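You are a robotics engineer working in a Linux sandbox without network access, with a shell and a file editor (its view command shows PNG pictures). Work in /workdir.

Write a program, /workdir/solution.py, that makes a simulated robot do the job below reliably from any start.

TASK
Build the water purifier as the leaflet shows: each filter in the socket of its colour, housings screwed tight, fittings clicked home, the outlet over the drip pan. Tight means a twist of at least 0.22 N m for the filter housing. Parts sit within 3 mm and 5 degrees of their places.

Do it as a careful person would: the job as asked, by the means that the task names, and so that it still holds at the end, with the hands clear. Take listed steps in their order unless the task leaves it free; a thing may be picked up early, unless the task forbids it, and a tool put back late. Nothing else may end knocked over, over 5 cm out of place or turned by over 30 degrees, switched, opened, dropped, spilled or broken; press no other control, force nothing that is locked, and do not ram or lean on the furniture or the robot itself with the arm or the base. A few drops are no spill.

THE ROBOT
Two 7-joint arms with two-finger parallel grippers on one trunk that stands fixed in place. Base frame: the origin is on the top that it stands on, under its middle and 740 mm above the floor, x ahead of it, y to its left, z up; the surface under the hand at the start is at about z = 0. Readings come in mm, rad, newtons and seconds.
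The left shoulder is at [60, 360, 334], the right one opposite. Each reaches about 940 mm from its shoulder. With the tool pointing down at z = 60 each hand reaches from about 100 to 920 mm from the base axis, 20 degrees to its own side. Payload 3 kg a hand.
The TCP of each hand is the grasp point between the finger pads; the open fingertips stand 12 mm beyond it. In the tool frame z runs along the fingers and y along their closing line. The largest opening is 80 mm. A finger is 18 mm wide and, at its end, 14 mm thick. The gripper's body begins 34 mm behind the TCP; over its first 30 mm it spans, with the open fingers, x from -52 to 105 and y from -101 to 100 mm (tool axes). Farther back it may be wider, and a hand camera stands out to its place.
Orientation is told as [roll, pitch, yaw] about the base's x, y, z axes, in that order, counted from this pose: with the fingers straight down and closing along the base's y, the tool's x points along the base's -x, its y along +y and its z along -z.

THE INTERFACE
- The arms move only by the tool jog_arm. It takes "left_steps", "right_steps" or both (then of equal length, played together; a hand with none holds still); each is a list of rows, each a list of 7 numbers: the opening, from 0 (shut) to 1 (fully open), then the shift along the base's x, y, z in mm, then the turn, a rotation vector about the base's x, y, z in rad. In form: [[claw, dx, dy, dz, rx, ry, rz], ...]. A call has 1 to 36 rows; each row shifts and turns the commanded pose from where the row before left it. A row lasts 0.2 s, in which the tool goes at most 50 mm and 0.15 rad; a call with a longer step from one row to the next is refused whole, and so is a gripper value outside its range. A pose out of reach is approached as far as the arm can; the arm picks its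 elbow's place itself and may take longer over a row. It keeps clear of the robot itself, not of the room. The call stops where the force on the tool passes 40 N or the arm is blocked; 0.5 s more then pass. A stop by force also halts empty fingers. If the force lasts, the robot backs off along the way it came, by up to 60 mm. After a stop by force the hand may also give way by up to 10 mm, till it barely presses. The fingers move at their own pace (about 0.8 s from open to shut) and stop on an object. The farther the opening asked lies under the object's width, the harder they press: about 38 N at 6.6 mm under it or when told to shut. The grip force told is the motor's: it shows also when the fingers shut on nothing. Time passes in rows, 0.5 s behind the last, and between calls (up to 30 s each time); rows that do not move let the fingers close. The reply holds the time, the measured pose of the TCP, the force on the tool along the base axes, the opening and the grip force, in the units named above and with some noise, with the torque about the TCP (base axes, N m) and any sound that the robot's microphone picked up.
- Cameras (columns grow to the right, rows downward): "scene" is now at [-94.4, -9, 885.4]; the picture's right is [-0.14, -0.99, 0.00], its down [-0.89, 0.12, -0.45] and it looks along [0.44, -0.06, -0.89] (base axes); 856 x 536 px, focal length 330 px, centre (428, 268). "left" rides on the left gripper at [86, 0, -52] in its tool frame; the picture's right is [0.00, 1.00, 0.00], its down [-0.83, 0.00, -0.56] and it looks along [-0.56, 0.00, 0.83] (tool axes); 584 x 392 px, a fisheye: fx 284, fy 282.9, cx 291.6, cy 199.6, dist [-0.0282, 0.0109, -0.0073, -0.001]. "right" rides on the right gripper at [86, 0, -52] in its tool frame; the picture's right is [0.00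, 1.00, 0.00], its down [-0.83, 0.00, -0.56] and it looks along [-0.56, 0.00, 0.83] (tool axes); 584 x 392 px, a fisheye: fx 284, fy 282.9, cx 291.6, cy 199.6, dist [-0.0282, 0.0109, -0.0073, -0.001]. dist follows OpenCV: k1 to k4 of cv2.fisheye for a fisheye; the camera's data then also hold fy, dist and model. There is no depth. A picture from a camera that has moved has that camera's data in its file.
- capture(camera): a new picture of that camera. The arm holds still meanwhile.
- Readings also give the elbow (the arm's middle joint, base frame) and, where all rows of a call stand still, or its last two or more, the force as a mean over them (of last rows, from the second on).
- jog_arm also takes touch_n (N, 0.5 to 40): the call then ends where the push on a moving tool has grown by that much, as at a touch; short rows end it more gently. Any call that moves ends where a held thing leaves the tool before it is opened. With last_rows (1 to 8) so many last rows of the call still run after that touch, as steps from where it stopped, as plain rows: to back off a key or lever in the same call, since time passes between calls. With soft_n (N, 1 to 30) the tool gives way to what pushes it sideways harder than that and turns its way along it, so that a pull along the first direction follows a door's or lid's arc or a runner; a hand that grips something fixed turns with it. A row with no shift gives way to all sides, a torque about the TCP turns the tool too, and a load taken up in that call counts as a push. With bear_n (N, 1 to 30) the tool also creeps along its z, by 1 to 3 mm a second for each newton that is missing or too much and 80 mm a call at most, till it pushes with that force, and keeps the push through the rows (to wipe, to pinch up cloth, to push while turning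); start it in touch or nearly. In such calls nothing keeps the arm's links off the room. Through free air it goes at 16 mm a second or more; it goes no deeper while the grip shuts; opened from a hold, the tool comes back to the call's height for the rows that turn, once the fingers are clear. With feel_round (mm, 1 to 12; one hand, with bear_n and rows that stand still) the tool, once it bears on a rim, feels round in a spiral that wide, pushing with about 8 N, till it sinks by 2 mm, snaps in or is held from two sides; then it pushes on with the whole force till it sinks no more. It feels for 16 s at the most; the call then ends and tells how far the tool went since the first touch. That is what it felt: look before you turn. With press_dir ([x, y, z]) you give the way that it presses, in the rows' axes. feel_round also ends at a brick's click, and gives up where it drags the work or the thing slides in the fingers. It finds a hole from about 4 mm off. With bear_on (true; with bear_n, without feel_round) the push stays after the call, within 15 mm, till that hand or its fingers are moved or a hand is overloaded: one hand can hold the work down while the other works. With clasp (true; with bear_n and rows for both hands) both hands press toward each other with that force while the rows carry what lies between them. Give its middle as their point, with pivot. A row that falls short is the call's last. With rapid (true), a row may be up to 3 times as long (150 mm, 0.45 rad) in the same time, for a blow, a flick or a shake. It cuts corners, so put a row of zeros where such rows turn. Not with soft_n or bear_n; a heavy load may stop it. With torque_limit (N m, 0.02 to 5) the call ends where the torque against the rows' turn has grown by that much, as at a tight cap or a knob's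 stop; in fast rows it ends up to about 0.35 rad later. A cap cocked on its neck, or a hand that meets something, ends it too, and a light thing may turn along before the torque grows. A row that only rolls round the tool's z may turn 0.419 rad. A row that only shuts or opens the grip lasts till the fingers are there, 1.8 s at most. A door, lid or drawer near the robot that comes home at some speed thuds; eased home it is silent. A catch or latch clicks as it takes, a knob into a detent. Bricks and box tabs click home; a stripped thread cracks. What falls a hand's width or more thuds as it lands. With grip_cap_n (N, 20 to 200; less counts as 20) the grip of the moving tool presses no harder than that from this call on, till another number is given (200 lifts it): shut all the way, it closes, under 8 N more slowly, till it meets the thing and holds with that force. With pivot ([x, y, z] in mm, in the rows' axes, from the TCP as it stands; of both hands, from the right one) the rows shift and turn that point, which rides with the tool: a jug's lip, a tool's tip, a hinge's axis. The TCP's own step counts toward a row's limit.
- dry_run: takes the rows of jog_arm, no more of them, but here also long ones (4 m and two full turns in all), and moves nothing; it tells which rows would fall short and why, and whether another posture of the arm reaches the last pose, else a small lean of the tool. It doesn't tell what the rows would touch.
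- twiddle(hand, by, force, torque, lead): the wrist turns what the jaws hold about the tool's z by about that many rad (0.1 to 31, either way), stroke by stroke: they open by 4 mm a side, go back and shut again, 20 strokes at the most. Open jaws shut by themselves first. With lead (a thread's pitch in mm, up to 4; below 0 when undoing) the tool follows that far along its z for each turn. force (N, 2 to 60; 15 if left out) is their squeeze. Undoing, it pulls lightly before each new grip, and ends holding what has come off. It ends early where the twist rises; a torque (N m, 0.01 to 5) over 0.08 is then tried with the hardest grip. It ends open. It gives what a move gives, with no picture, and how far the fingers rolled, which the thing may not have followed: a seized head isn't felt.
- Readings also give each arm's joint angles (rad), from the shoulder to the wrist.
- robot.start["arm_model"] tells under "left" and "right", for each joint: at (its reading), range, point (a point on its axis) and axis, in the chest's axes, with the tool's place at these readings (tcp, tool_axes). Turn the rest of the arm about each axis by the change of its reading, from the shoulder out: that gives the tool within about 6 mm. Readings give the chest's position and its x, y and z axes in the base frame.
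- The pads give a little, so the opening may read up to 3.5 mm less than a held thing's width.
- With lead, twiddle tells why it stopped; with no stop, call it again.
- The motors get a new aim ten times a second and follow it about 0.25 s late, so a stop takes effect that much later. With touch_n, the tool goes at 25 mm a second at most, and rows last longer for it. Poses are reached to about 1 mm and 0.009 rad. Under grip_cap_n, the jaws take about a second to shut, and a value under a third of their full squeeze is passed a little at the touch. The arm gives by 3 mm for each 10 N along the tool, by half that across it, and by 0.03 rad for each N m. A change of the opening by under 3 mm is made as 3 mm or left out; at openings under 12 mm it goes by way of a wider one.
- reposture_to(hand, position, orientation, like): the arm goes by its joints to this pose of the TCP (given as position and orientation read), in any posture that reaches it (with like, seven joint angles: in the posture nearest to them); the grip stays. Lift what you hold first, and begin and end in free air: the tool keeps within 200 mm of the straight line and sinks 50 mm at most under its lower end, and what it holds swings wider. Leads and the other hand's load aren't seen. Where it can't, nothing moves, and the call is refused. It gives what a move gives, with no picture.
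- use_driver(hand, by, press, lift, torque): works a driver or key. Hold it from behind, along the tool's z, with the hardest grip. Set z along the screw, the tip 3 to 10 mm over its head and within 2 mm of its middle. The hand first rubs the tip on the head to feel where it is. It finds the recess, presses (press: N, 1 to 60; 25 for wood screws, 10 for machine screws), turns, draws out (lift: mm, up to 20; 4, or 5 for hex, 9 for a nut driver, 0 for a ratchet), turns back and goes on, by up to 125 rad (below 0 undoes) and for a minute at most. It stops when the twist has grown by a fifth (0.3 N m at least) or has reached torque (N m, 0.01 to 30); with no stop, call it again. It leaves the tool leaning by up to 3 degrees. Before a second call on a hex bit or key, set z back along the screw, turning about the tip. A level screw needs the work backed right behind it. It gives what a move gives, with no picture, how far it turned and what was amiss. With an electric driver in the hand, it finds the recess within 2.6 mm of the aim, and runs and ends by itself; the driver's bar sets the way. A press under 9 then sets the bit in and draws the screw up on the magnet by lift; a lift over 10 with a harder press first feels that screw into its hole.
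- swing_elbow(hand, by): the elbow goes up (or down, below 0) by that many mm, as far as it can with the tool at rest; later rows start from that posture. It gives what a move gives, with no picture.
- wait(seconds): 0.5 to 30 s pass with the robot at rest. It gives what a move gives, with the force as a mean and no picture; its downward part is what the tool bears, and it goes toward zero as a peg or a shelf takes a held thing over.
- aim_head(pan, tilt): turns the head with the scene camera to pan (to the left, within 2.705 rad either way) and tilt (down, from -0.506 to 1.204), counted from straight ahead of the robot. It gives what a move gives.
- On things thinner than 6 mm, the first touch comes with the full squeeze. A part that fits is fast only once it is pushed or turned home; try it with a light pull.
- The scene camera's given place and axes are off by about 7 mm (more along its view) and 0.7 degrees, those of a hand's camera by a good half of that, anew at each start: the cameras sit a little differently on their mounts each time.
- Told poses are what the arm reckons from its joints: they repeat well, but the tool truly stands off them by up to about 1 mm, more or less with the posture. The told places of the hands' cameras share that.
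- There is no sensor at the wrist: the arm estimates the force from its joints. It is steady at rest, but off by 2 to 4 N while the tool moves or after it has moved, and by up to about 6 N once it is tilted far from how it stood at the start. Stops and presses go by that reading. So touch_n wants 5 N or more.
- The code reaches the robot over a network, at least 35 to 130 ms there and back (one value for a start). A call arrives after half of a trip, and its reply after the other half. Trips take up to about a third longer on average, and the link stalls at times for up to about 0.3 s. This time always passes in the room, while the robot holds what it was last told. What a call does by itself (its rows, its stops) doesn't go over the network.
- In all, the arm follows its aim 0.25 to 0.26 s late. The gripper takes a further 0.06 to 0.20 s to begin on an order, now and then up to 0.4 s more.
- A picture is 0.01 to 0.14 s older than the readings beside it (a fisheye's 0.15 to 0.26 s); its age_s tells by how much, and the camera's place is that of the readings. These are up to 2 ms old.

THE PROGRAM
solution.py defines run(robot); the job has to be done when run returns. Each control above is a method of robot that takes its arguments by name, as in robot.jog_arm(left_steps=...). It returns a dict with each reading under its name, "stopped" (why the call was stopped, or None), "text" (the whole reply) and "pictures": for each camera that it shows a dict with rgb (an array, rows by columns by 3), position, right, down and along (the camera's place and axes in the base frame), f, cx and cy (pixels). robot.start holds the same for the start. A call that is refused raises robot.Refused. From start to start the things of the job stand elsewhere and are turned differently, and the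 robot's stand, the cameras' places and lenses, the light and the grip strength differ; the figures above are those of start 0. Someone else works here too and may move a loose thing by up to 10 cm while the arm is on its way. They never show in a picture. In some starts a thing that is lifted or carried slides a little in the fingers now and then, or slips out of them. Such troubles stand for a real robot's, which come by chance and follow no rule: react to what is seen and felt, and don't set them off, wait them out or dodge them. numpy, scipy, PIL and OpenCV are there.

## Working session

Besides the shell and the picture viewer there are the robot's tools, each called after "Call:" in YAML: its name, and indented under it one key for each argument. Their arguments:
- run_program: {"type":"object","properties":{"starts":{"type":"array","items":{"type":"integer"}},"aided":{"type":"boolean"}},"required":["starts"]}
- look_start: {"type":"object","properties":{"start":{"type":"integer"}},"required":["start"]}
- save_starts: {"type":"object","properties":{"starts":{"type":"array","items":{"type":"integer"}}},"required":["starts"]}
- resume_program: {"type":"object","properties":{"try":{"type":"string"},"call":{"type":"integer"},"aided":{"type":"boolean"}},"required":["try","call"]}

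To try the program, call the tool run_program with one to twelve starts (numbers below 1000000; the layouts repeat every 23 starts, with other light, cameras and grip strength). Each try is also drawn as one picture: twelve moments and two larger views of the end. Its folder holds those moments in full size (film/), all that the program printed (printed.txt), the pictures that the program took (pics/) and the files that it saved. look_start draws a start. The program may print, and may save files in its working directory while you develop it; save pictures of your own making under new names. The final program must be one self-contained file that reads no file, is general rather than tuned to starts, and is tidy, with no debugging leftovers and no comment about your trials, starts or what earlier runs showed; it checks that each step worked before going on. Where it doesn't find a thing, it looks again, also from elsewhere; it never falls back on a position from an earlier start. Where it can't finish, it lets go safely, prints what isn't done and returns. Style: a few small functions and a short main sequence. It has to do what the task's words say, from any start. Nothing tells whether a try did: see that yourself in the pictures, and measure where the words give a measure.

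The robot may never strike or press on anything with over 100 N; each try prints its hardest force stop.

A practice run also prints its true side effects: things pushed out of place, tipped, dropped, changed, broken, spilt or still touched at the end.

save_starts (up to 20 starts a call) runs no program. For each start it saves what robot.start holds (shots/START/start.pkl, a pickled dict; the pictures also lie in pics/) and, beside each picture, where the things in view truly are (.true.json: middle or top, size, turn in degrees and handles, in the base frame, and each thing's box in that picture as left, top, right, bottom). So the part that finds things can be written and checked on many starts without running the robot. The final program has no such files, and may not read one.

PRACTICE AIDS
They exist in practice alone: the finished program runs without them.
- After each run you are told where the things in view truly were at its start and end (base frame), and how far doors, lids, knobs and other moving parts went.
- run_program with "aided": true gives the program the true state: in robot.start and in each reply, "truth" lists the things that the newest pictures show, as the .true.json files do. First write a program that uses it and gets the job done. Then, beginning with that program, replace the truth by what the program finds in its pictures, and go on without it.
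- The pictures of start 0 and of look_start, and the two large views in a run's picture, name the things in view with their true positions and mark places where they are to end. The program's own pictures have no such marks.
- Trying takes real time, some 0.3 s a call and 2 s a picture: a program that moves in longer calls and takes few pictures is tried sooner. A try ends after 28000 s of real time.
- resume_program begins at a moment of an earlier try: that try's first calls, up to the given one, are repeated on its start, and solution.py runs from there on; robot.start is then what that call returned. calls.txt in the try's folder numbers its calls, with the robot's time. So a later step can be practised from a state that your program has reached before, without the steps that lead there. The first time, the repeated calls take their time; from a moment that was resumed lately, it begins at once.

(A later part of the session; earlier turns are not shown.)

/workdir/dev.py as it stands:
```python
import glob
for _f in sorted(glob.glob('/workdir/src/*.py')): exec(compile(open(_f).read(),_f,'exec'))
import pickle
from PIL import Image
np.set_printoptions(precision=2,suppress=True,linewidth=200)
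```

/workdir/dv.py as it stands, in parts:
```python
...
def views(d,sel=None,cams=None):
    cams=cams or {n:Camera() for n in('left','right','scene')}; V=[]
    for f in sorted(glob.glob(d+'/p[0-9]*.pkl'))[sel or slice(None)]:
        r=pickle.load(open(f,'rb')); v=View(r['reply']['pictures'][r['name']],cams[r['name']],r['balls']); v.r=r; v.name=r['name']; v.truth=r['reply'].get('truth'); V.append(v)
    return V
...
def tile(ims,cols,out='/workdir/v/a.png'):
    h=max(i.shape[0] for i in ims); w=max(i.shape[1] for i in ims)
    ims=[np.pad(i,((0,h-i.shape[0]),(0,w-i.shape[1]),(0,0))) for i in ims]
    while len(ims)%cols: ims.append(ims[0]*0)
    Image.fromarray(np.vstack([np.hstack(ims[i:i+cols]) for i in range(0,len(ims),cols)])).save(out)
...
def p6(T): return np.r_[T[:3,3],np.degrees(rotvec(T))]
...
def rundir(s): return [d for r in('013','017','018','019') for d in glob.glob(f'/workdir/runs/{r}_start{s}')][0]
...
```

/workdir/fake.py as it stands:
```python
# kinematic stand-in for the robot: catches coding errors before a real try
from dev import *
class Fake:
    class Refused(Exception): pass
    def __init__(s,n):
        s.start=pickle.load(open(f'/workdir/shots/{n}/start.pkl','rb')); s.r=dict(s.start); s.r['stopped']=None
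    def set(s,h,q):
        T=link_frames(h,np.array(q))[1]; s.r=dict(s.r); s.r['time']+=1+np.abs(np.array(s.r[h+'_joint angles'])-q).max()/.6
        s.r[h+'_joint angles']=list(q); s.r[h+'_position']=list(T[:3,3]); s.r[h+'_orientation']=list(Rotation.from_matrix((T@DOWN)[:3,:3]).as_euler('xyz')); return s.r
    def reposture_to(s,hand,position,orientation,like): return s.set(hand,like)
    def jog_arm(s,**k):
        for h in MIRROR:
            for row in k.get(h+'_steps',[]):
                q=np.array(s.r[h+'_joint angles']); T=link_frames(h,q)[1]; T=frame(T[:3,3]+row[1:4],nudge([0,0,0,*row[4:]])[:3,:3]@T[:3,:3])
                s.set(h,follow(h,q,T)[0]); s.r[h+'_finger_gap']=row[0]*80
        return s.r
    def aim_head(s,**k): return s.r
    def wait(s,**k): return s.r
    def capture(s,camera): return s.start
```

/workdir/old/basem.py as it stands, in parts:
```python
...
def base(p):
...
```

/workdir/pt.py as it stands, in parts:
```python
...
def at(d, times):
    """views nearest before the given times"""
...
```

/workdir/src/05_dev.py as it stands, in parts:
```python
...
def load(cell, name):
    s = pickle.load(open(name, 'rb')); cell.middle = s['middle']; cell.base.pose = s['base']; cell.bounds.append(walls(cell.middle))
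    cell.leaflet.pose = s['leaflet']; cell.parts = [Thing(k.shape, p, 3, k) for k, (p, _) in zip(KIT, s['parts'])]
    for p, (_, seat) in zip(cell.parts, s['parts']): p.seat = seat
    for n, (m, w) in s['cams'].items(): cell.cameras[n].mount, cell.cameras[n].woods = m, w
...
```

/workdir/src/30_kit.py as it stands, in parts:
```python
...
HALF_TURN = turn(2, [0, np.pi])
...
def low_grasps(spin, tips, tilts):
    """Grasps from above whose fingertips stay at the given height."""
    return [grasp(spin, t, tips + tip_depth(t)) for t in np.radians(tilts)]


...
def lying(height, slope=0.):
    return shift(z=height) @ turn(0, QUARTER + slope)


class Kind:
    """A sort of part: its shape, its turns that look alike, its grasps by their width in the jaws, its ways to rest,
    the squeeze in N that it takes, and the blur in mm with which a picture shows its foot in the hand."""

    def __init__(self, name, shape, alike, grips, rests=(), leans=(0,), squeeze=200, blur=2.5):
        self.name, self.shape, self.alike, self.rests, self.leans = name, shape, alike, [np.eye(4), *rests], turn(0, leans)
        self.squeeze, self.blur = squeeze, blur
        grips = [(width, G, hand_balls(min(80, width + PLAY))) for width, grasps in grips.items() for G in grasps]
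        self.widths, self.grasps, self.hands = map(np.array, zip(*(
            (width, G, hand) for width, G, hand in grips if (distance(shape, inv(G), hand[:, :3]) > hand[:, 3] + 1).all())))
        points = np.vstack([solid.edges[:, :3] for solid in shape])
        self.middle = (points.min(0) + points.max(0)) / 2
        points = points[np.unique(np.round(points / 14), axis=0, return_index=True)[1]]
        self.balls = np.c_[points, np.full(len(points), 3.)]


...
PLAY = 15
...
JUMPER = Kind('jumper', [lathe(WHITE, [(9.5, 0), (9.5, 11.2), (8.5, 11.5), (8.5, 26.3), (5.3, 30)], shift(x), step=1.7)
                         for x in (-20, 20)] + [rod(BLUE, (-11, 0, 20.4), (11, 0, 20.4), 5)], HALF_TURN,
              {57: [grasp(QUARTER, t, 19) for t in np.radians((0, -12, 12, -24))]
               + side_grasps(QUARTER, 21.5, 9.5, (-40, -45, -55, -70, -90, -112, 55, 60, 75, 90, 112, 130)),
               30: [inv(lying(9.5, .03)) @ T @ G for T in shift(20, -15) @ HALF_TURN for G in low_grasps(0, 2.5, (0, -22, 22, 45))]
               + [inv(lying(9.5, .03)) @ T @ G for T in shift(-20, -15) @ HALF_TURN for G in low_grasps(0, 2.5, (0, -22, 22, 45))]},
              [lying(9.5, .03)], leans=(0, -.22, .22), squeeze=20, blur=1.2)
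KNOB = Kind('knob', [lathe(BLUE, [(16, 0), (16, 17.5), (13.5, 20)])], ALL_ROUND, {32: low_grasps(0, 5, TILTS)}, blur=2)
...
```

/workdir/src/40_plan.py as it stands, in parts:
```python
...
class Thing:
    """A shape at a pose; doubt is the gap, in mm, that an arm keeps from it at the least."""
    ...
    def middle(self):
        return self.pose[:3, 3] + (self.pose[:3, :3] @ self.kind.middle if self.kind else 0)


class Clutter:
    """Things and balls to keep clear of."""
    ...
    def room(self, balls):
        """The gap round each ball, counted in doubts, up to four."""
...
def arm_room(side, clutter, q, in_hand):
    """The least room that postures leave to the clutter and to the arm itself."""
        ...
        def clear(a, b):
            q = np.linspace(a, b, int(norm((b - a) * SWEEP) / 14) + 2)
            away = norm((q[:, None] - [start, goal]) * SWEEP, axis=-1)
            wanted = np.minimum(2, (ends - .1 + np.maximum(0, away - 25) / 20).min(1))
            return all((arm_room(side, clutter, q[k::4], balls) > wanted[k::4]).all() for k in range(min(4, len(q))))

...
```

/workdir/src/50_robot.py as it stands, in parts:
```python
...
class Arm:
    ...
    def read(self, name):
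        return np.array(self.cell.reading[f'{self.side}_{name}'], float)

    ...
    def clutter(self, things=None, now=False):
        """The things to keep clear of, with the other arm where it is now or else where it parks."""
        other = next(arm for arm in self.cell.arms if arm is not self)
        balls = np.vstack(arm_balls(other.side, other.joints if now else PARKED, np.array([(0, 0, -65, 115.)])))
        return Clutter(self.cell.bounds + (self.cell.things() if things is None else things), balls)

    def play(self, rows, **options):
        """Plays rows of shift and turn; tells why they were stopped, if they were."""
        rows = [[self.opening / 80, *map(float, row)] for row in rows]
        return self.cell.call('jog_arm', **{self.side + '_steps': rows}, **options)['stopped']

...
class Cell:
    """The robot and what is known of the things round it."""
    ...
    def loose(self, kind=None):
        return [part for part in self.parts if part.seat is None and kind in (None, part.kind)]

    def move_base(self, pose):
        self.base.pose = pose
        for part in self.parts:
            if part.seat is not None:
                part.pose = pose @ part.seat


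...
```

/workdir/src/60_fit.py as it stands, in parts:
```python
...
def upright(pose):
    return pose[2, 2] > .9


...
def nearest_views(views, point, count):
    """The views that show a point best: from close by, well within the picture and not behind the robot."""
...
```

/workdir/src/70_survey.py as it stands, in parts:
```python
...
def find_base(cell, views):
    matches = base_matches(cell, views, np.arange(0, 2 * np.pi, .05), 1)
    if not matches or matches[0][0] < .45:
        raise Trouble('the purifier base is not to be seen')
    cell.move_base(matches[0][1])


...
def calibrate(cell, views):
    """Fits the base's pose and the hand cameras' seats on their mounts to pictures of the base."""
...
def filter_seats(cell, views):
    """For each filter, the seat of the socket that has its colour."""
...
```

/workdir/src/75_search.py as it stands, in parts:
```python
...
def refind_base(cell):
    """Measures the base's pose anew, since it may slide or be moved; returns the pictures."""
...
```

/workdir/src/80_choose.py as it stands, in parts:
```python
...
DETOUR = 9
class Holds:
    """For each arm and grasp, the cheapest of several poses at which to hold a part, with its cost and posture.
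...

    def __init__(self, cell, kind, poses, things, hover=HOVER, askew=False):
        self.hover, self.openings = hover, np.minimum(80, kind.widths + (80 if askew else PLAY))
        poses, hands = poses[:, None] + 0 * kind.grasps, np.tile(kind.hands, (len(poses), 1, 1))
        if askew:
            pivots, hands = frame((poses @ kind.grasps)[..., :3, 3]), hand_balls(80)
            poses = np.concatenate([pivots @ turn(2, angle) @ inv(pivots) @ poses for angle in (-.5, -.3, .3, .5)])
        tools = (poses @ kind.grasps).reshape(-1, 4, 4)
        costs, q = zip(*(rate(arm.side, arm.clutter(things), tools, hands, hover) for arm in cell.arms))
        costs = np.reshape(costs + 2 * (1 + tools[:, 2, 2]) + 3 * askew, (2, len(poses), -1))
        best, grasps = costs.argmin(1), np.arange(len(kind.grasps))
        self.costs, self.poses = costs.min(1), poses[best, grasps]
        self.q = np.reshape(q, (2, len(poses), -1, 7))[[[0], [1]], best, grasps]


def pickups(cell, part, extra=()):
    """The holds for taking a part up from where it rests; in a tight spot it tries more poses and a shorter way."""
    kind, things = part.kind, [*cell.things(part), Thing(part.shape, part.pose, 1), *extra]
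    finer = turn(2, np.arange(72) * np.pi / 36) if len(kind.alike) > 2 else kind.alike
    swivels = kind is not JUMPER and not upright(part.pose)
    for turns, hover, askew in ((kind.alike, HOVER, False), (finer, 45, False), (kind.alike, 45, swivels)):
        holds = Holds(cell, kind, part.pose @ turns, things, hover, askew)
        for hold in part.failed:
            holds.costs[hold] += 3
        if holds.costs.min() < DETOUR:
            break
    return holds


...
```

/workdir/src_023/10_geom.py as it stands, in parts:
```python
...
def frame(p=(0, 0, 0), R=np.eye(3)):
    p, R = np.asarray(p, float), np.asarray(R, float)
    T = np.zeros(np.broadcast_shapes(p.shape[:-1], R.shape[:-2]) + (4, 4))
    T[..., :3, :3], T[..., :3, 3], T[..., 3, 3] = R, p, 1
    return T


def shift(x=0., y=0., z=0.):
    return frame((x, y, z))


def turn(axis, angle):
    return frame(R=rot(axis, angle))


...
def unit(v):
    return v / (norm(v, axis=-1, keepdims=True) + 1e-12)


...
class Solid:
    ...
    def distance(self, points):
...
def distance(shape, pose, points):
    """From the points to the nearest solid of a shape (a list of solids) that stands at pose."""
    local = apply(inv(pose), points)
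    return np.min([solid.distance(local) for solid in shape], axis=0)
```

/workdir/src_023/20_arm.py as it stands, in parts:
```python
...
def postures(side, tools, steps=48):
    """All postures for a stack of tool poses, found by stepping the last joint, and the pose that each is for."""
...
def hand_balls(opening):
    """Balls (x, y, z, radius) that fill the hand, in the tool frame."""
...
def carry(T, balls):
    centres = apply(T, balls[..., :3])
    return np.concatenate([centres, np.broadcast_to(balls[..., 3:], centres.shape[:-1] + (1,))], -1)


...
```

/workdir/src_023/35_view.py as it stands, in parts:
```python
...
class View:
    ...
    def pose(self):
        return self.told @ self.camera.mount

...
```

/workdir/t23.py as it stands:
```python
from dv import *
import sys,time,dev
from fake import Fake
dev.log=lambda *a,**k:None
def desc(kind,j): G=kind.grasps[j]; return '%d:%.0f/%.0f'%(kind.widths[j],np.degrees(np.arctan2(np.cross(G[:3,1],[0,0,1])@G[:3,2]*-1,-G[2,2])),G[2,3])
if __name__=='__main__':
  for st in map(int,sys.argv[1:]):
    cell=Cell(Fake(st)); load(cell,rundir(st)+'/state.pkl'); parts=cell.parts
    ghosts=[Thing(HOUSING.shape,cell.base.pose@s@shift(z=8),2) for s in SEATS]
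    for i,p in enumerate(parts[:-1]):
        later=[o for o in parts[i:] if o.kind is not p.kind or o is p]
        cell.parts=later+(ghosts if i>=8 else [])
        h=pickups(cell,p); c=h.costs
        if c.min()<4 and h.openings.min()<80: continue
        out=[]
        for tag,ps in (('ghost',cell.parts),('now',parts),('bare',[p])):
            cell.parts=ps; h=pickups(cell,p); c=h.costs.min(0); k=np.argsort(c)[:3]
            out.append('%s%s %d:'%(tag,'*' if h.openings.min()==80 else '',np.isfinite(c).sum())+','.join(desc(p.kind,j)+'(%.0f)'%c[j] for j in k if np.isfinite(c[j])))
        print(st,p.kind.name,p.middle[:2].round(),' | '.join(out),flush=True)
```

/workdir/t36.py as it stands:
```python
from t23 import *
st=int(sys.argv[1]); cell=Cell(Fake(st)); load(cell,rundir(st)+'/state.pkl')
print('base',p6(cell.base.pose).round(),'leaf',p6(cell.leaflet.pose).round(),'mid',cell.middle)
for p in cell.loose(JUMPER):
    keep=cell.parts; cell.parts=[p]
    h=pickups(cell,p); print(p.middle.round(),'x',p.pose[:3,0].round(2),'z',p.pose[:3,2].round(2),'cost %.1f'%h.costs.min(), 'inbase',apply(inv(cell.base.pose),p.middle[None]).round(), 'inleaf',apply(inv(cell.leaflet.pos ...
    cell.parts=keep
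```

```bash
cd /workdir; cat >> t36.py <<'E'
p=cell.loose(JUMPER)[int(sys.argv[2])]; cell.parts=[p]
things=[*cell.things(p),Thing(p.shape,p.pose,1)]
for j,G in enumerate(JUMPER.grasps):
    for T in JUMPER.alike:
        tool=p.pose@T@G
        if tool[2,2]>0: continue
        row=[]
        balls=carry(tool,JUMPER.hands[j])
        rooms={n:Clutter([t]).room(balls).min() for n,t in dict(table=cell.bounds[0],cyl=cell.bounds[3],base=cell.base,foot=cell.fixtures[2],own=things[-1]).items()}
        for a in cell.arms:
            q,_=postures(a.side,tool[None]); row.append('%s n%d %.1f'%(a.side[0],len(q),arm_room(a.side,a.clutter(things),q,JUMPER.hands[j][::9]-(0,0,0,8)).max(initial=-9) if len(q) else -9))
        print(j,JUMPER.widths[j],tool[:3,3].round(),'z',tool[:3,2].round(1),{k:round(v,1) for k,v in rooms.items() if v<1.2},row)
E
python t36.py 11 1 | sed 's/np.float64//g' | tail -n +5 | cut -c1-160
```

```text
1 57 [246. 384.   9.] z [-0.  -1.  -0.2] {'table': (-22.2)} ['r n0 -9.0', 'l n27 -9.0']
2 57 [246. 384.   9.] z [-0.  -1.  -0.2] {'table': (-20.1)} ['r n0 -9.0', 'l n23 -9.0']
3 57 [246. 384.   9.] z [-0.  -0.9 -0.4] {'table': (-13.9), 'cyl': (0.5)} ['r n0 -9.0', 'l n30 3.1']
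4 57 [246. 387.  16.] z [-0.  -0.8 -0.6] {'cyl': (-1.0)} ['r n0 -9.0', 'l n27 4.0']
5 57 [246. 387.  16.] z [-0.  -0.7 -0.7] {'cyl': (-1.9)} ['r n0 -9.0', 'l n15 4.0']
6 57 [246. 387.  16.] z [-0.  -0.6 -0.8] {'cyl': (-3.5)} ['r n0 -9.0', 'l n12 4.0']
7 57 [246. 387.  16.] z [-0.  -0.4 -0.9] {'cyl': (-5.8)} ['r n0 -9.0', 'l n27 4.0']
8 57 [246. 387.  13.] z [-0. -0. -1.] {'table': (0.8), 'cyl': (-8.4)} ['r n9 -8.0', 'l n21 1.5']
9 57 [246. 387.  16.] z [ 0.   0.3 -0.9] {'cyl': (-10.6), 'base': (-7.4)} ['r n14 -0.2', 'l n36 -0.2']
10 57 [246. 387.  16.] z [-0.  -0.6 -0.8] {'table': (-1.7), 'cyl': (-3.5)} ['r n0 -9.0', 'l n12 3.8']
11 57 [246. 387.  16.] z [-0.  -0.5 -0.9] {'cyl': (-4.3)} ['r n0 -9.0', 'l n20 3.8']
12 57 [246. 387.  15.] z [-0.  -0.3 -1. ] {'table': (1.1), 'cyl': (-6.4)} ['r n0 -9.0', 'l n22 1.4']
13 57 [246. 387.  13.] z [-0. -0. -1.] {'table': (0.8), 'cyl': (-8.4)} ['r n8 -9.0', 'l n14 -1.0']
14 57 [246. 387.  16.] z [ 0.   0.3 -0.9] {'cyl': (-10.6)} ['r n10 -3.7', 'l n36 -3.7']
15 57 [246. 387.  16.] z [ 0.   0.6 -0.8] {'cyl': (-9.9), 'base': (-11.3)} ['r n19 -4.9', 'l n26 -4.9']
16 30 [226. 380.  15.] z [-0. -0. -1.] {'base': (-0.3)} ['r n11 -9.0', 'l n12 4.0']
17 30 [226. 380.  17.] z [-0.4  0.  -0.9] {'base': (-3.9)} ['r n8 3.2', 'l n12 4.0']
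18 30 [226. 380.  17.] z [ 0.4 -0.  -0.9] {'cyl': (-13.4)} ['r n12 -9.0', 'l n0 -9.0']
19 30 [226. 380.  17.] z [ 0.7 -0.  -0.7] {'cyl': (-33.2), 'foot': (-5.5)} ['r n9 -9.0', 'l n0 -9.0']
20 30 [226. 380.  15.] z [-0. -0. -1.] {'cyl': (-20.5), 'base': (-0.3), 'foot': (-0.4)} ['r n11 -9.0', 'l n8 -8.7']
21 30 [226. 380.  17.] z [ 0.4 -0.  -0.9] {'cyl': (-26.7), 'foot': (-5.3)} ['r n11 -9.0', 'l n0 -9.0']
22 30 [226. 380.  17.] z [-0.4  0.  -0.9] {'cyl': (-5.4), 'base': (-3.9)} ['r n9 3.0', 'l n6 3.0']
23 30 [226. 380.  17.] z [-0.7  0.  -0.7] {'base': (-5.4)} ['r n0 -9.0', 'l n29 4.0']
24 30 [266. 380.  15.] z [-0. -0. -1.] {'base': (-4.3)} ['r n11 1.3', 'l n24 4.0']
25 30 [266. 380.  17.] z [-0.4  0.  -0.9] {'base': (-4.1)} ['r n7 4.0', 'l n10 -2.3']
26 30 [266. 380.  17.] z [ 0.4 -0.  -0.9] {'base': (-4.0)} ['r n15 -9.0', 'l n0 -9.0']
27 30 [266. 380.  17.] z [ 0.7 -0.  -0.7] {'cyl': (-13.7), 'base': (-5.4)} ['r n13 -9.0', 'l n0 -9.0']
28 30 [266. 380.  15.] z [-0. -0. -1.] {'cyl': (-0.7), 'base': (-4.3)} ['r n9 -3.9', 'l n20 4.0']
29 30 [266. 380.  17.] z [ 0.4 -0.  -0.9] {'cyl': (-8.6), 'base': (-4.0)} ['r n11 -9.0', 'l n0 -9.0']
30 30 [266. 380.  17.] z [-0.4  0.  -0.9] {'base': (-4.1)} ['r n7 4.0', 'l n12 4.0']
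31 30 [266. 380.  17.] z [-0.7  0.  -0.7] {'base': (-5.7)} ['r n0 -9.0', 'l n29 4.0']
```

```bash
cd /workdir; python - <<'E'
def sub(f,a,b):
    s=open('src/'+f).read(); assert s.count(a)==1,(f,a); open('src/'+f,'w').write(s.replace(a,b))
K='30_kit.py'
sub(K,'''        grips = [(width, G, hand_balls(min(80, width + PLAY))) for width, grasps in grips.items() for G in grasps]
        self.widths, self.grasps, self.hands = map(np.array, zip(*(
            (width, G, hand) for width, G, hand in grips if (distance(shape, inv(G), hand[:, :3]) > hand[:, 3] + 1).all())))
''','''        grips = [(width, G, hand_balls(min(80, width + PLAY))) for width, grasps in grips.items() for G in grasps]
        self.widths, self.grasps = map(np.array, zip(*(
            (width, G) for width, G, hand in grips if (distance(shape, inv(G), hand[:, :3]) > hand[:, 3] + 1).all())))
''')
sub(K,'''               30: [inv(lying(9.5, .03)) @ T @ G for T in shift(20, -15) @ HALF_TURN for G in low_grasps(0, 2.5, (0, -22, 22, 45))]
               + [inv(lying(9.5, .03)) @ T @ G for T in shift(-20, -15) @ HALF_TURN for G in low_grasps(0, 2.5, (0, -22, 22, 45))]},
''','''               30: lying_grasps(20, 15, (0, -22, 22, 45)) + lying_grasps(-20, 15, (0, -22, 22, 45)), 10: lying_grasps(0, 20.4, [0])},
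''')
sub(K,'''class Kind:''','''def lying_grasps(x, z, tilts):
    """Grasps from above of a lying jumper, with the fingers closing along its sockets."""
    return [inv(lying(9.5, .03)) @ T @ G for T in shift(x, -z) @ HALF_TURN for G in low_grasps(0, 2.5, tilts)]


class Kind:''')
C='80_choose.py'
sub(C,'''    def __init__(self, cell, kind, poses, things, hover=HOVER, askew=False):
        self.hover, self.openings = hover, np.minimum(80, kind.widths + (80 if askew else PLAY))
        poses, hands = poses[:, None] + 0 * kind.grasps, np.tile(kind.hands, (len(poses), 1, 1))
        if askew:
            pivots, hands = frame((poses @ kind.grasps)[..., :3, 3]), hand_balls(80)
            poses = np.concatenate([pivots @ turn(2, angle) @ inv(pivots) @ poses for angle in (-.5, -.3, .3, .5)])
        tools = (poses @ kind.grasps).reshape(-1, 4, 4)
''','''    def __init__(self, cell, kind, poses, things, hover=HOVER, play=PLAY, askew=False):
        self.hover, self.openings = hover, np.minimum(80, kind.widths + play)
        poses = poses[:, None] + 0 * kind.grasps
        if askew:
            pivots = frame((poses @ kind.grasps)[..., :3, 3])
            poses = np.concatenate([pivots @ turn(2, angle) @ inv(pivots) @ poses for angle in (-.5, -.3, .3, .5)])
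        tools = (poses @ kind.grasps).reshape(-1, 4, 4)
        hands = np.tile([hand_balls(opening) for opening in self.openings], (len(poses), 1, 1))
''')
sub(C,'''    swivels = kind is not JUMPER and not upright(part.pose)
    for turns, hover, askew in ((kind.alike, HOVER, False), (finer, 45, False), (kind.alike, 45, swivels)):
        holds = Holds(cell, kind, part.pose @ turns, things, hover, askew)
        for hold in part.failed:
            holds.costs[hold] += 3
        if holds.costs.min() < DETOUR:
            break
    return holds
''','''    ways, found = [(kind.alike, HOVER), (finer, 45, 9)], []
    for turns, *way in ways + [(kind.alike, 45, 80, True)] * (kind is not JUMPER and not upright(part.pose)):
        found.append(Holds(cell, kind, part.pose @ turns, things, *way))
        for hold in part.failed:
            found[-1].costs[hold] += 3
        if found[-1].costs.min() < DETOUR:
            break
    return min(found, key=lambda holds: holds.costs.min())
''')
sub(C,'''in a tight spot it tries more poses and a shorter way."""''','''in a tight spot, with more poses, a shorter way and less play."""''')
E
python -c "
from dev import *
print(len(JUMPER.grasps), JUMPER.widths)"
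(timeout 570 python t21.py 0 1 2 3 4 5 6 7 22 > /tmp/a.txt 2>&1 &) ; timeout 570 python t21.py 11 12 13 14 15 16 17 18 19 2>&1 | sed -E 's/ (gas|fil|hou|gau|kno|pan|gri):[LR]\([0-3]\)//g' | cut -c1-600; sleep 3;  sed -E 's/ (gas|fil|hou|gau|kno|pan|gri):[LR]\([0-3]\)//g' /tmp/a.txt | cut -c1-600
```

```text
34 [57 57 57 57 57 57 57 57 57 57 57 57 57 57 57 57 30 30 30 30 30 30 30 30 30 30 30 30 30 30 30 30 10 10]
11 65s  hou:L57:75/90(4) hou:L53:90/50(5) jum:R(2) jum:R(0) jum:L(1) jum:R(1) jum:L10:-180/20_(5) jum:L(1) out:L(2) out:L(0)
12 63s  jum:L(1) jum:R(0) jum:L(1) jum:R(1) jum:L(2) out:L9:70/55(3) out:R(0)
13 73s  gas:L4:-22/18_(4) jum:L(3) jum:R(0) jum:L(1) jum:R(1) jum:R(0) jum:L(2) jum:L(1) out:L(1) out:R(0)
14 55s  jum:L(1) jum:L57:60/22(5) jum:L(1) jum:L(1) jum:L(0) out:L(1) out:L(0)
15 81s  jum:L(1) jum:R(1) jum:R(0) jum:L(2) jum:R(1) jum:L(2) out:L(1) out:R(0)
16 80s  hou:R53:-115/18*_(4) jum:R(3) jum:R(1) jum:R(1) jum:R(1) jum:R(1) out:L(1) out:L(0)
17 77s  jum:L(1) jum:R(1) jum:R(0) jum:L(1) jum:R(2) jum:L(1) jum:L(1) out:L(1) out:L(0)
18 61s  jum:L(3) jum:L(3) jum:L(1) jum:R(1) out:L(2) out:L(0)
0 68s  hou:R57:-90/90(4) jum:R(1) jum:R(3) jum:L(0) jum:R(1) jum:L(1) jum:L(0) gau:L40:-35/32_(3) out:L(1) out:L(0)
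1 63s  gas:L4:52/18(3) jum:L(1) jum:L(1) jum:R(1) jum:L(1) jum:R(2) [no free way for the right arm] jum:R(0) out:L(2) out:R(1)
2 60s  jum:R57:60/22(3) jum:R(2) jum:L(2) jum:L30:-135/15(4) jum:R(1) out:L(1) out:L(0)
3 74s  jum:L(2) jum:R(1) jum:R(1) jum:R(1) jum:L(2) out:L(1) out:L(0)
4 83s  [housing] hou:L57:75/90_(1) jum:L(1) jum:R(0) jum:L(2) jum:R(1) jum:L(1) out:L(1) out:R(0)
5 71s  gas:L4:52/18(4) [no free way for the right arm] hou:L57:75/90(3) jum:L(1) jum:R(1) jum:R(0) jum:L(2) jum:R(0) jum:L(1) out:L(1) out:R(0)
6 65s  hou:L57:75/90*_(6) jum:R(1) jum:R(1) jum:R(2) jum:R(1) jum:R30:-135/15(4) jum:R(1) out:L(1) out:L(0)
7 60s  jum:L(2) jum:R(0) jum:L(1) jum:R(1) jum:L(1) jum:L(1) out:L(1) out:R(0)
```

```bash
cd /workdir; cat > t37.py <<'E'
from t23 import *
L=[]; dev.log=lambda *a,**k:L.append(a)
for st in map(int,sys.argv[1:]):
    cell=Cell(Fake(st)); d=rundir(st); s=pickle.load(open(d+'/state.pkl','rb')); cell.middle=s['middle']; L.clear()
    V=views(d,cams=cell.cameras); sv,close=V[1:11],V[11:19]
    find_base(cell,sv); calibrate(cell,close+nearest_views(sv,cell.base.middle,6))
    seats=filter_seats(cell,close); M=np.array(L[-1][1])
    print(st,len(V),'p25 %.2f min %.2f'%(np.percentile(L[0][3],25),L[0][3].min()),[int(x[0,3]) for x in seats],M.diagonal(),'off',(M-np.diag(M.diagonal())).max(),flush=True)
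E
(python t37.py 0 1 2 3 4 5 6 7 8 9 10 11 > /tmp/a.txt 2>&1 &); python t37.py 12 13 14 15 16 17 18 19 20 21 22; sleep 15; cat /tmp/a.txt
```

```text
12 19 p25 0.98 min 0.94 [-135, -45, 45, 135] [0.68 0.98 1.   0.95] off 0.20999999344348907
13 19 p25 0.98 min 0.67 [-135, -45, 45, 135] [0.87 0.97 1.   0.99] off 0.23999999463558197
14 19 p25 0.97 min 0.57 [-135, -45, 45, 135] [0.84 1.   1.   1.  ] off 0.20999999344348907
15 19 p25 0.97 min 0.76 [-135, -45, 45, 135] [0.94 0.96 1.   0.94] off 0.25999999046325684
16 19 p25 0.98 min 0.62 [-135, -45, 45, 135] [0.69 1.   1.   1.  ] off 0.23000000417232513
17 19 p25 0.98 min 0.73 [-135, -45, 45, 135] [0.78 1.   1.   0.95] off 0.27000001072883606
18 19 p25 0.97 min 0.62 [-135, -45, 45, 135] [0.72 1.   1.   0.99] off 0.1599999964237213
19 19 p25 0.97 min 0.92 [-135, -45, 45, 135] [0.92 0.92 1.   0.94] off 0.25
20 19 p25 0.96 min 0.92 [-135, -45, 45, 135] [0.97 0.99 1.   0.99] off 0.27000001072883606
21 19 p25 0.98 min 0.90 [-135, -45, 45, 135] [0.89 0.96 1.   0.96] off 0.2199999988079071
22 19 p25 0.97 min 0.90 [-135, -45, 45, 135] [0.57 0.99 1.   0.97] off 0.1899999976158142
0 19 p25 0.97 min 0.94 [-135, -45, 45, 135] [0.65 0.99 1.   1.  ] off 0.20999999344348907
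1 19 p25 0.97 min 0.95 [-135, -45, 45, 135] [0.85 0.98 1.   0.92] off 0.07999999821186066
2 19 p25 0.99 min 0.57 [-135, -45, 45, 135] [0.86 0.99 1.   1.  ] off 0.27000001072883606
3 19 p25 0.99 min 0.96 [-135, -45, 45, 135] [0.73 1.   1.   1.  ] off 0.20999999344348907
4 19 p25 0.98 min 0.71 [-135, -45, 45, 135] [0.72 0.98 1.   0.94] off 0.1899999976158142
5 19 p25 1.00 min 0.97 [-135, -45, 45, 135] [0.91 0.98 1.   0.96] off 0.2800000011920929
6 19 p25 1.00 min 0.95 [-135, -45, 45, 135] [0.81 1.   1.   1.  ] off 0.25
7 19 p25 1.00 min 0.74 [-135, -45, 45, 135] [0.88 0.99 1.   1.  ] off 0.25999999046325684
8 19 p25 0.96 min 0.71 [-135, -45, 45, 135] [0.77 0.97 1.   0.98] off 0.20000000298023224
9 19 p25 1.00 min 0.94 [-135, -45, 45, 135] [0.93 1.   1.   0.99] off 0.23999999463558197
10 19 p25 0.99 min 0.64 [-135, -45, 45, 135] [0.72 0.98 1.   1.  ] off 0.20999999344348907
11 19 p25 0.96 min 0.92 [-135, -45, 45, 135] [0.82 0.97 1.   0.94] off 0.23000000417232513
```

```bash
cd /workdir; cat > t38.py <<'E'
# base moved, fully built: is it found again?
from pt import *
import time,dev
from fake import Fake
for st in (2,5):
    d=f'runs/023_start{st}'; cell=Cell(Fake(st)); load(cell,d+'/state.pkl'); true=cell.base.pose
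    T=np.array(json.load(open(d+'/times.json'))); V,_=at(d,T[-16:])
    V=[v for v in nearest_views(V,cell.base.middle+(0,0,40),16) if v.pose[2,3]>170 and norm(v.pose[:2,3]-cell.base.middle[:2])<300]
    V=sorted(V,key=lambda v:-v.pose[2,3])[:3]; print([v.pose[:3,3].round() for v in V])
    dev.look_at=lambda *a:V
    for dx,dy,a in ((0,0,0),(8,-6,.02),(25,10,.1),(-70,70,.3),(90,20,-.4)):
        cell.move_base(shift(dx,dy)@true@turn(2,a)); t=time.time()
        try: refind_base(cell); print(st,dx,dy,a,p6(inv(true)@cell.base.pose),'%.0fs'%(time.time()-t))
        except Trouble as e: print(e)
E
python t38.py 2>&1 | grep -v '^ *$'
```

```text
[array([263., -28., 275.]), array([264., -27., 235.]), array([ 195., -198.,  215.])]
    refind base 0.86 [-0.19 -1.1   0.01 -0.01  0.01  0.12]
2 0 0 0 [-0.19 -1.1   0.01 -0.01  0.01  0.12] 0s
    refind base 0.82 [-6.39 -9.14  0.   -0.    0.01 -1.24]
2 8 -6 0.02 [-0.33 -1.18 -0.   -0.    0.01 -0.09] 0s
    refind base 0.87 [  7.42 -26.79   0.14  -0.02   0.04  -5.8 ]
2 25 10 0.1 [-0.31 -1.07  0.14 -0.02  0.04 -0.07] 2s
    refind base 0.87 [ 86.25  46.56   0.07  -0.02   0.04 -17.26]
2 -70 70 0.3 [-0.31 -1.07  0.14 -0.02  0.04 -0.07] 2s
    refind base 0.85 [ 54.73 -75.41   0.15  -0.03   0.03  22.86]
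2 90 20 -0.4 [-0.31 -1.08  0.14 -0.02  0.04 -0.05] 2s
[array([301., -29., 301.]), array([276., 149., 300.]), array([307., -34., 299.])]
    refind base 0.84 [ 0.15 -1.99  0.01 -0.   -0.01 -0.9 ]
5 0 0 0 [ 0.15 -1.99  0.01 -0.   -0.01 -0.9 ] 0s
    refind base 0.81 [-5.7  -9.9   0.   -0.   -0.01 -2.02]
5 8 -6 0.02 [ 0.5  -2.01 -0.   -0.   -0.01 -0.87] 0s
    refind base 0.82 [  7.54 -27.94  -0.14  -0.02   0.02  -6.59]
5 25 10 0.1 [ 0.3  -2.05 -0.15 -0.02  0.02 -0.86] 2s
    refind base 0.82 [ 87.25  44.12  -0.21  -0.02   0.02 -18.04]
5 -70 70 0.3 [ 0.3  -2.05 -0.15 -0.02  0.02 -0.86] 2s
    refind base 0.84 [ 54.19 -77.    -0.13  -0.03   0.02  22.03]
5 90 20 -0.4 [-0.05 -2.02 -0.15 -0.02  0.02 -0.89] 2s
```

```bash
cd /workdir; cat > solution.py <<'E'
import sys, os; sys.path.insert(0,'/workdir')
from dev import *
import dev
# practice only: misplace the first gasket on purpose, to exercise the check and the re-pick
if int(os.getcwd().split('start')[-1]) in (34, 29):
    _sight, N = dev.sight_seat, [0]
    def bad(arm, view, goal):
        N[0] += 1; goal = _sight(arm, view, goal)
        return (goal @ arm.held @ inv(arm.held) @ shift(*(unit(inv(arm.held)[:3, 3] * (1, 1, 0)) * 4 if N[0] == 1 else (3, 2, 0)))) if N[0] in (1, 4) else goal
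    dev.sight_seat = bad
E
```

```text
(no output)
```

Call:
run_program:
  starts: [5,34,29,39,27,43]
  aided: true

```text
start 5: the program ran to its end; ended at 1752 s after 962 calls; force stops 0; side effects: none; picture: runs/025_start5/film.png
truly, at the start (base frame, mm): purifier base middle [335.0, 250.0, 31.0], turned -90.0 degrees; gasket middle [118.0, 467.0, 4.0], turned 131.0 degrees; sediment filter middle [184.0, 18.0, 48.0], turned -79.0 degrees; gasket middle [97.0, 134.0, 4.0], turned -117.0 degrees; carbon filter middle [383.0, 647.0, 48.0], turned 162.0 degrees; gasket middle [413.0, 764.0, 4.0], turned 101.0 degrees; membrane filter middle [183.0, 371.0, 48.0], turned -113.0 degrees; gasket middle [138.0, -122.0, 4.0], turned 11.0 degrees; mineral filter middle [317.0, -317.0, 48.0], turned -131.0 degrees; drip pan middle [306.0, -33.0, 9.0], turned 0.0 degrees; drip grid middle [492.0, 270.0, 10.0], turned 109.0 degrees; filter housing middle [304.0, 548.0, 29.0], turned 16.0 degrees; filter housing middle [509.0, 146.0, 29.0], turned 9.0 degrees; filter housing middle [562.0, 554.0, 29.0], turned 152.0 degrees; filter housing middle [420.0, -94.0, 29.0], turned -13.0 degrees; pressure gauge middle [225.0, -56.0, 13.0], turned 57.0 degrees
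truly, at the end (base frame, mm): purifier base middle [334.0, 250.0, 31.0], turned -90.0 degrees; gasket middle [386.0, 115.0, 44.0], turned 81.0 degrees; sediment filter middle [386.0, 385.0, 88.0], turned -25.0 degrees; gasket middle [386.0, 204.0, 44.0], turned -41.0 degrees; carbon filter middle [386.0, 295.0, 88.0], turned 139.0 degrees; gasket middle [386.0, 385.0, 44.0], turned 53.0 degrees; membrane filter middle [386.0, 205.0, 88.0], turned -144.0 degrees; gasket middle [387.0, 295.0, 44.0], turned 43.0 degrees; mineral filter middle [386.0, 115.0, 88.0], turned -103.0 degrees; drip pan middle [272.0, 124.0, 49.0], turned -90.0 degrees; drip grid middle [273.0, 125.0, 54.0], turned -90.0 degrees; filter housing middle [386.0, 115.0, 98.0], turned 166.0 degrees; filter housing middle [386.0, 205.0, 98.0], turned -25.0 degrees; filter housing middle [386.0, 295.0, 98.0], turned 142.0 degrees; filter housing middle [386.0, 385.0, 99.0], turned -156.0 degrees; pressure gauge middle [276.0, 390.0, 53.0], turned -25.0 degrees

start 34: the program ran to its end; ended at 2364 s after 1415 calls; force stops 1, the hardest at 40 N; side effects: none; picture: runs/025_start34/film.png
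truly, at the start (base frame, mm): purifier base middle [335.0, 150.0, 31.0], turned -90.0 degrees; gasket middle [153.0, 244.0, 4.0], turned 131.0 degrees; sediment filter middle [498.0, -34.0, 48.0], turned 88.0 degrees; gasket middle [174.0, -84.0, 4.0], turned -17.0 degrees; carbon filter middle [522.0, 299.0, 48.0], turned -50.0 degrees; gasket middle [362.0, 589.0, 4.0], turned -40.0 degrees; membrane filter middle [416.0, 472.0, 48.0], turned 49.0 degrees; gasket middle [121.0, -176.0, 4.0], turned 122.0 degrees; mineral filter middle [210.0, -283.0, 48.0], turned -100.0 degrees; drip pan middle [527.0, -113.0, 9.0], turned 1.0 degrees; drip grid middle [583.0, 461.0, 10.0], turned 134.0 degrees; filter housing middle [263.0, 451.0, 29.0], turned 14.0 degrees; filter housing middle [418.0, -102.0, 29.0], turned 85.0 degrees; filter housing middle [239.0, 545.0, 29.0], turned -1.0 degrees; filter housing middle [473.0, -232.0, 29.0], turned 117.0 degrees; pressure gauge middle [336.0, -174.0, 13.0], turned 34.0 degrees
truly, at the end (base frame, mm): purifier base middle [334.0, 150.0, 31.0], turned -90.0 degrees; gasket middle [385.0, 15.0, 44.0], turned 79.0 degrees; sediment filter middle [386.0, 285.0, 88.0], turned 131.0 degrees; gasket middle [387.0, 284.0, 44.0], turned 71.0 degrees; carbon filter middle [386.0, 195.0, 88.0], turned -80.0 degrees; gasket middle [386.0, 195.0, 44.0], turned -125.0 degrees; membrane filter middle [386.0, 105.0, 88.0], turned 11.0 degrees; gasket middle [385.0, 105.0, 44.0], turned 93.0 degrees; mineral filter middle [385.0, 15.0, 88.0], turned -16.0 degrees; drip pan middle [527.0, -113.0, 9.0], turned 1.0 degrees; drip grid middle [583.0, 461.0, 10.0], turned 134.0 degrees; filter housing middle [385.0, 15.0, 98.0], turned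 129.0 degrees; filter housing middle [386.0, 195.0, 99.0], turned 174.0 degrees; filter housing middle [386.0, 105.0, 98.0], turned 158.0 degrees; filter housing middle [386.0, 285.0, 98.0], turned -138.0 degrees; pressure gauge middle [336.0, -174.0, 13.0], turned 34.0 degrees
Stopped because no jumper is to be seen. Not done: jumper 3, gauge, knob, drip pan, drip grid, outlet.

start 29: the program ran to its end; ended at 882 s after 598 calls; force stops 0; side effects: none; picture: runs/025_start29/film.png
truly, at the start (base frame, mm): purifier base middle [345.0, -21.0, 31.0], turned -90.0 degrees; gasket middle [377.0, 234.0, 4.0], turned -77.0 degrees; sediment filter middle [211.0, -330.0, 48.0], turned -86.0 degrees; gasket middle [125.0, -9.0, 4.0], turned -47.0 degrees; carbon filter middle [280.0, 307.0, 48.0], turned 18.0 degrees; gasket middle [468.0, 383.0, 4.0], turned -127.0 degrees; membrane filter middle [498.0, 12.0, 48.0], turned 101.0 degrees; gasket middle [307.0, -320.0, 4.0], turned 39.0 degrees; mineral filter middle [495.0, -61.0, 48.0], turned 86.0 degrees; drip pan middle [587.0, -338.0, 9.0], turned 83.0 degrees; drip grid middle [517.0, 289.0, 10.0], turned -17.0 degrees; filter housing middle [361.0, 398.0, 29.0], turned 121.0 degrees; filter housing middle [452.0, -267.0, 29.0], turned 171.0 degrees; filter housing middle [180.0, 474.0, 29.0], turned -46.0 degrees; filter housing middle [387.0, -432.0, 29.0], turned 111.0 degrees; pressure gauge middle [69.0, -184.0, 13.0], turned -3.0 degrees
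truly, at the end (base frame, mm): purifier base middle [345.0, -21.0, 31.0], turned -90.0 degrees; gasket middle [396.0, 23.0, 59.0], turned -149.0 degrees; sediment filter middle [211.0, -330.0, 48.0], turned -86.0 degrees; gasket middle [125.0, -9.0, 4.0], turned -47.0 degrees; carbon filter middle [280.0, 307.0, 48.0], turned 18.0 degrees; gasket middle [398.0, 113.0, 44.0], turned -96.0 degrees; membrane filter middle [498.0, 12.0, 48.0], turned 101.0 degrees; gasket middle [307.0, -320.0, 4.0], turned 39.0 degrees; mineral filter middle [495.0, -61.0, 48.0], turned 86.0 degrees; drip pan middle [587.0, -338.0, 9.0], turned 83.0 degrees; drip grid middle [517.0, 289.0, 10.0], turned -17.0 degrees; filter housing middle [361.0, 398.0, 29.0], turned 121.0 degrees; filter housing middle [452.0, -267.0, 29.0], turned 171.0 degrees; filter housing middle [180.0, 474.0, 29.0], turned -46.0 degrees; filter housing middle [387.0, -432.0, 29.0], turned 111.0 degrees; pressure gauge middle [69.0, -184.0, 13.0], turned -3.0 degrees
Stopped because the fingers did not close on the gasket. Not done: gasket 2, gasket 3, gasket 4, sediment filter, carbon filter, membrane filter, mineral filter, housing 1, housing 2, housing 3, housing 4, jumper 1, jumper 2, jumper 3, gauge, knob, drip pan, drip grid, outlet.

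start 39: the program ran to its end; ended at 1687 s after 922 calls; force stops 0; side effects: none; picture: runs/025_start39/film.png
truly, at the start (base frame, mm): purifier base middle [335.0, -50.0, 31.0], turned -90.0 degrees; gasket middle [493.0, 130.0, 4.0], turned -135.0 degrees; sediment filter middle [167.0, 1.0, 48.0], turned 128.0 degrees; gasket middle [138.0, -226.0, 4.0], turned 123.0 degrees; carbon filter middle [309.0, 331.0, 48.0], turned -157.0 degrees; gasket middle [340.0, 506.0, 4.0], turned 23.0 degrees; membrane filter middle [107.0, 130.0, 48.0], turned -145.0 degrees; mineral filter middle [425.0, -286.0, 48.0], turned 85.0 degrees; drip pan middle [557.0, -386.0, 9.0], turned 27.0 degrees; drip grid middle [492.0, -83.0, 10.0], turned 110.0 degrees; filter housing middle [208.0, 417.0, 29.0], turned -57.0 degrees; filter housing middle [330.0, -323.0, 29.0], turned -164.0 degrees; filter housing middle [201.0, 239.0, 29.0], turned -167.0 degrees; filter housing middle [276.0, -593.0, 29.0], turned 97.0 degrees; pressure gauge middle [341.0, -462.0, 13.0], turned 164.0 degrees; flow knob middle [483.0, -264.0, 10.0], turned -71.0 degrees
truly, at the end (base frame, mm): purifier base middle [334.0, -50.0, 31.0], turned -90.0 degrees; gasket middle [386.0, 85.0, 44.0], turned -137.0 degrees; sediment filter middle [386.0, 85.0, 88.0], turned 83.0 degrees; gasket middle [385.0, -94.0, 44.0], turned 166.0 degrees; carbon filter middle [386.0, -5.0, 88.0], turned -126.0 degrees; gasket middle [386.0, -5.0, 44.0], turned -54.0 degrees; membrane filter middle [386.0, -95.0, 88.0], turned -102.0 degrees; gasket middle [386.0, -185.0, 44.0], turned -93.0 degrees; mineral filter middle [386.0, -185.0, 88.0], turned 96.0 degrees; drip pan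 middle [273.0, -175.0, 49.0], turned 90.0 degrees; drip grid middle [272.0, -175.0, 54.0], turned -90.0 degrees; filter housing middle [386.0, -185.0, 98.0], turned -169.0 degrees; filter housing middle [386.0, -95.0, 98.0], turned 159.0 degrees; filter housing middle [386.0, 85.0, 99.0], turned 164.0 degrees; filter housing middle [386.0, -5.0, 98.0], turned 172.0 degrees; pressure gauge middle [276.0, 91.0, 53.0], turned -90.0 degrees

start 27: the program ran to its end; ended at 608 s after 421 calls; force stops 0; side effects: none; picture: runs/025_start27/film.png
truly, at the start (base frame, mm): purifier base middle [330.0, 246.0, 31.0], turned -89.0 degrees; gasket middle [246.0, 776.0, 4.0], turned 65.0 degrees; sediment filter middle [459.0, -132.0, 48.0], turned -170.0 degrees; gasket middle [151.0, 244.0, 4.0], turned 134.0 degrees; carbon filter middle [383.0, 491.0, 48.0], turned 166.0 degrees; gasket middle [338.0, 635.0, 4.0], turned -111.0 degrees; membrane filter middle [451.0, 548.0, 48.0], turned -141.0 degrees; gasket middle [274.0, -36.0, 4.0], turned -178.0 degrees; mineral filter middle [419.0, -188.0, 48.0], turned 94.0 degrees; drip pan middle [505.0, 39.0, 9.0], turned 168.0 degrees; drip grid middle [509.0, 261.0, 10.0], turned 131.0 degrees; filter housing middle [528.0, 491.0, 29.0], turned -93.0 degrees; filter housing middle [502.0, 154.0, 29.0], turned 159.0 degrees; filter housing middle [479.0, 356.0, 29.0], turned -92.0 degrees; filter housing middle [567.0, -154.0, 29.0], turned -57.0 degrees; pressure gauge middle [145.0, 59.0, 13.0], turned -162.0 degrees
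truly, at the end (base frame, mm): purifier base middle [330.0, 246.0, 31.0], turned -89.0 degrees; gasket middle [382.0, 201.0, 44.0], turned -43.0 degrees; sediment filter middle [459.0, -132.0, 48.0], turned -170.0 degrees; gasket middle [383.0, 112.0, 44.0], turned 92.0 degrees; carbon filter middle [383.0, 491.0, 48.0], turned 166.0 degrees; gasket middle [381.0, 291.0, 44.0], turned 175.0 degrees; membrane filter middle [451.0, 548.0, 48.0], turned -141.0 degrees; gasket middle [380.0, 381.0, 44.0], turned -134.0 degrees; mineral filter middle [419.0, -188.0, 48.0], turned 94.0 degrees; drip pan middle [505.0, 39.0, 9.0], turned 168.0 degrees; drip grid middle [509.0, 261.0, 10.0], turned 131.0 degrees; filter housing middle [528.0, 491.0, 29.0], turned -93.0 degrees; filter housing middle [502.0, 154.0, 29.0], turned 159.0 degrees; filter housing middle [479.0, 356.0, 29.0], turned -92.0 degrees; filter housing middle [567.0, -154.0, 29.0], turned -57.0 degrees; pressure gauge middle [145.0, 59.0, 13.0], turned -162.0 degrees
Stopped because the left hand was hindered: stopped in row 4 (left hand): the force on the tool changed by as much as was asked; the commanded pose now lies on the row's line, as far along as the tool got. Not done: gasket 4, sediment filter, carbon filter, membrane filter, mineral filter, housing 1, housing 2, housing 3, housing 4, jumper 1, jumper 2, jumper 3, gauge, knob, drip pan, drip grid, outlet.

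start 43: the program ran to its end; ended at 826 s after 563 calls; force stops 2, the hardest at 40 N; side effects: none; picture: runs/025_start43/film.png
truly, at the start (base frame, mm): purifier base middle [345.0, 17.0, 31.0], turned -90.0 degrees; sediment filter middle [598.0, -260.0, 48.0], turned 86.0 degrees; gasket middle [150.0, -28.0, 4.0], turned -133.0 degrees; carbon filter middle [340.0, 282.0, 48.0], turned 91.0 degrees; gasket middle [120.0, 69.0, 4.0], turned 155.0 degrees; membrane filter middle [373.0, 525.0, 48.0], turned 139.0 degrees; gasket middle [373.0, -262.0, 4.0], turned 89.0 degrees; mineral filter middle [129.0, -212.0, 48.0], turned -89.0 degrees; drip pan middle [256.0, -232.0, 9.0], turned 25.0 degrees; drip grid middle [513.0, 256.0, 10.0], turned 26.0 degrees; filter housing middle [252.0, 311.0, 29.0], turned 95.0 degrees; filter housing middle [327.0, -354.0, 29.0], turned -8.0 degrees; filter housing middle [401.0, 439.0, 29.0], turned -22.0 degrees; filter housing middle [218.0, -376.0, 29.0], turned 87.0 degrees; pressure gauge middle [432.0, -460.0, 13.0], turned 88.0 degrees; flow knob middle [492.0, 164.0, 10.0], turned -9.0 degrees
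truly, at the end (base frame, mm): purifier base middle [344.0, 17.0, 31.0], turned -90.0 degrees; gasket middle [166.0, 432.0, 4.0], turned -17.0 degrees; sediment filter middle [598.0, -260.0, 48.0], turned 86.0 degrees; gasket middle [396.0, 62.0, 44.0], turned -100.0 degrees; carbon filter middle [340.0, 282.0, 48.0], turned 91.0 degrees; gasket middle [396.0, -28.0, 44.0], turned 123.0 degrees; membrane filter middle [373.0, 525.0, 48.0], turned 139.0 degrees; gasket middle [397.0, 152.0, 44.0], turned 148.0 degrees; mineral filter middle [129.0, -212.0, 48.0], turned -89.0 degrees; drip pan middle [256.0, -232.0, 9.0], turned 25.0 degrees; drip grid middle [513.0, 256.0, 10.0], turned 26.0 degrees; filter housing middle [252.0, 311.0, 29.0], turned 95.0 degrees; filter housing middle [327.0, -354.0, 29.0], turned -8.0 degrees; filter housing middle [401.0, 439.0, 29.0], turned -22.0 degrees; filter housing middle [218.0, -376.0, 29.0], turned 87.0 degrees; pressure gauge middle [432.0, -460.0, 13.0], turned 88.0 degrees
Stopped because the right hand was hindered: stopped in row 4 (right hand): the force on the tool changed by as much as was asked; the commanded pose now lies on the row's line, as far along as the tool got. Not done: gasket 3, gasket 4, sediment filter, carbon filter, membrane filter, mineral filter, housing 1, housing 2, housing 3, housing 4, jumper 1, jumper 2, jumper 3, gauge, knob, drip pan, drip grid, outlet.
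```

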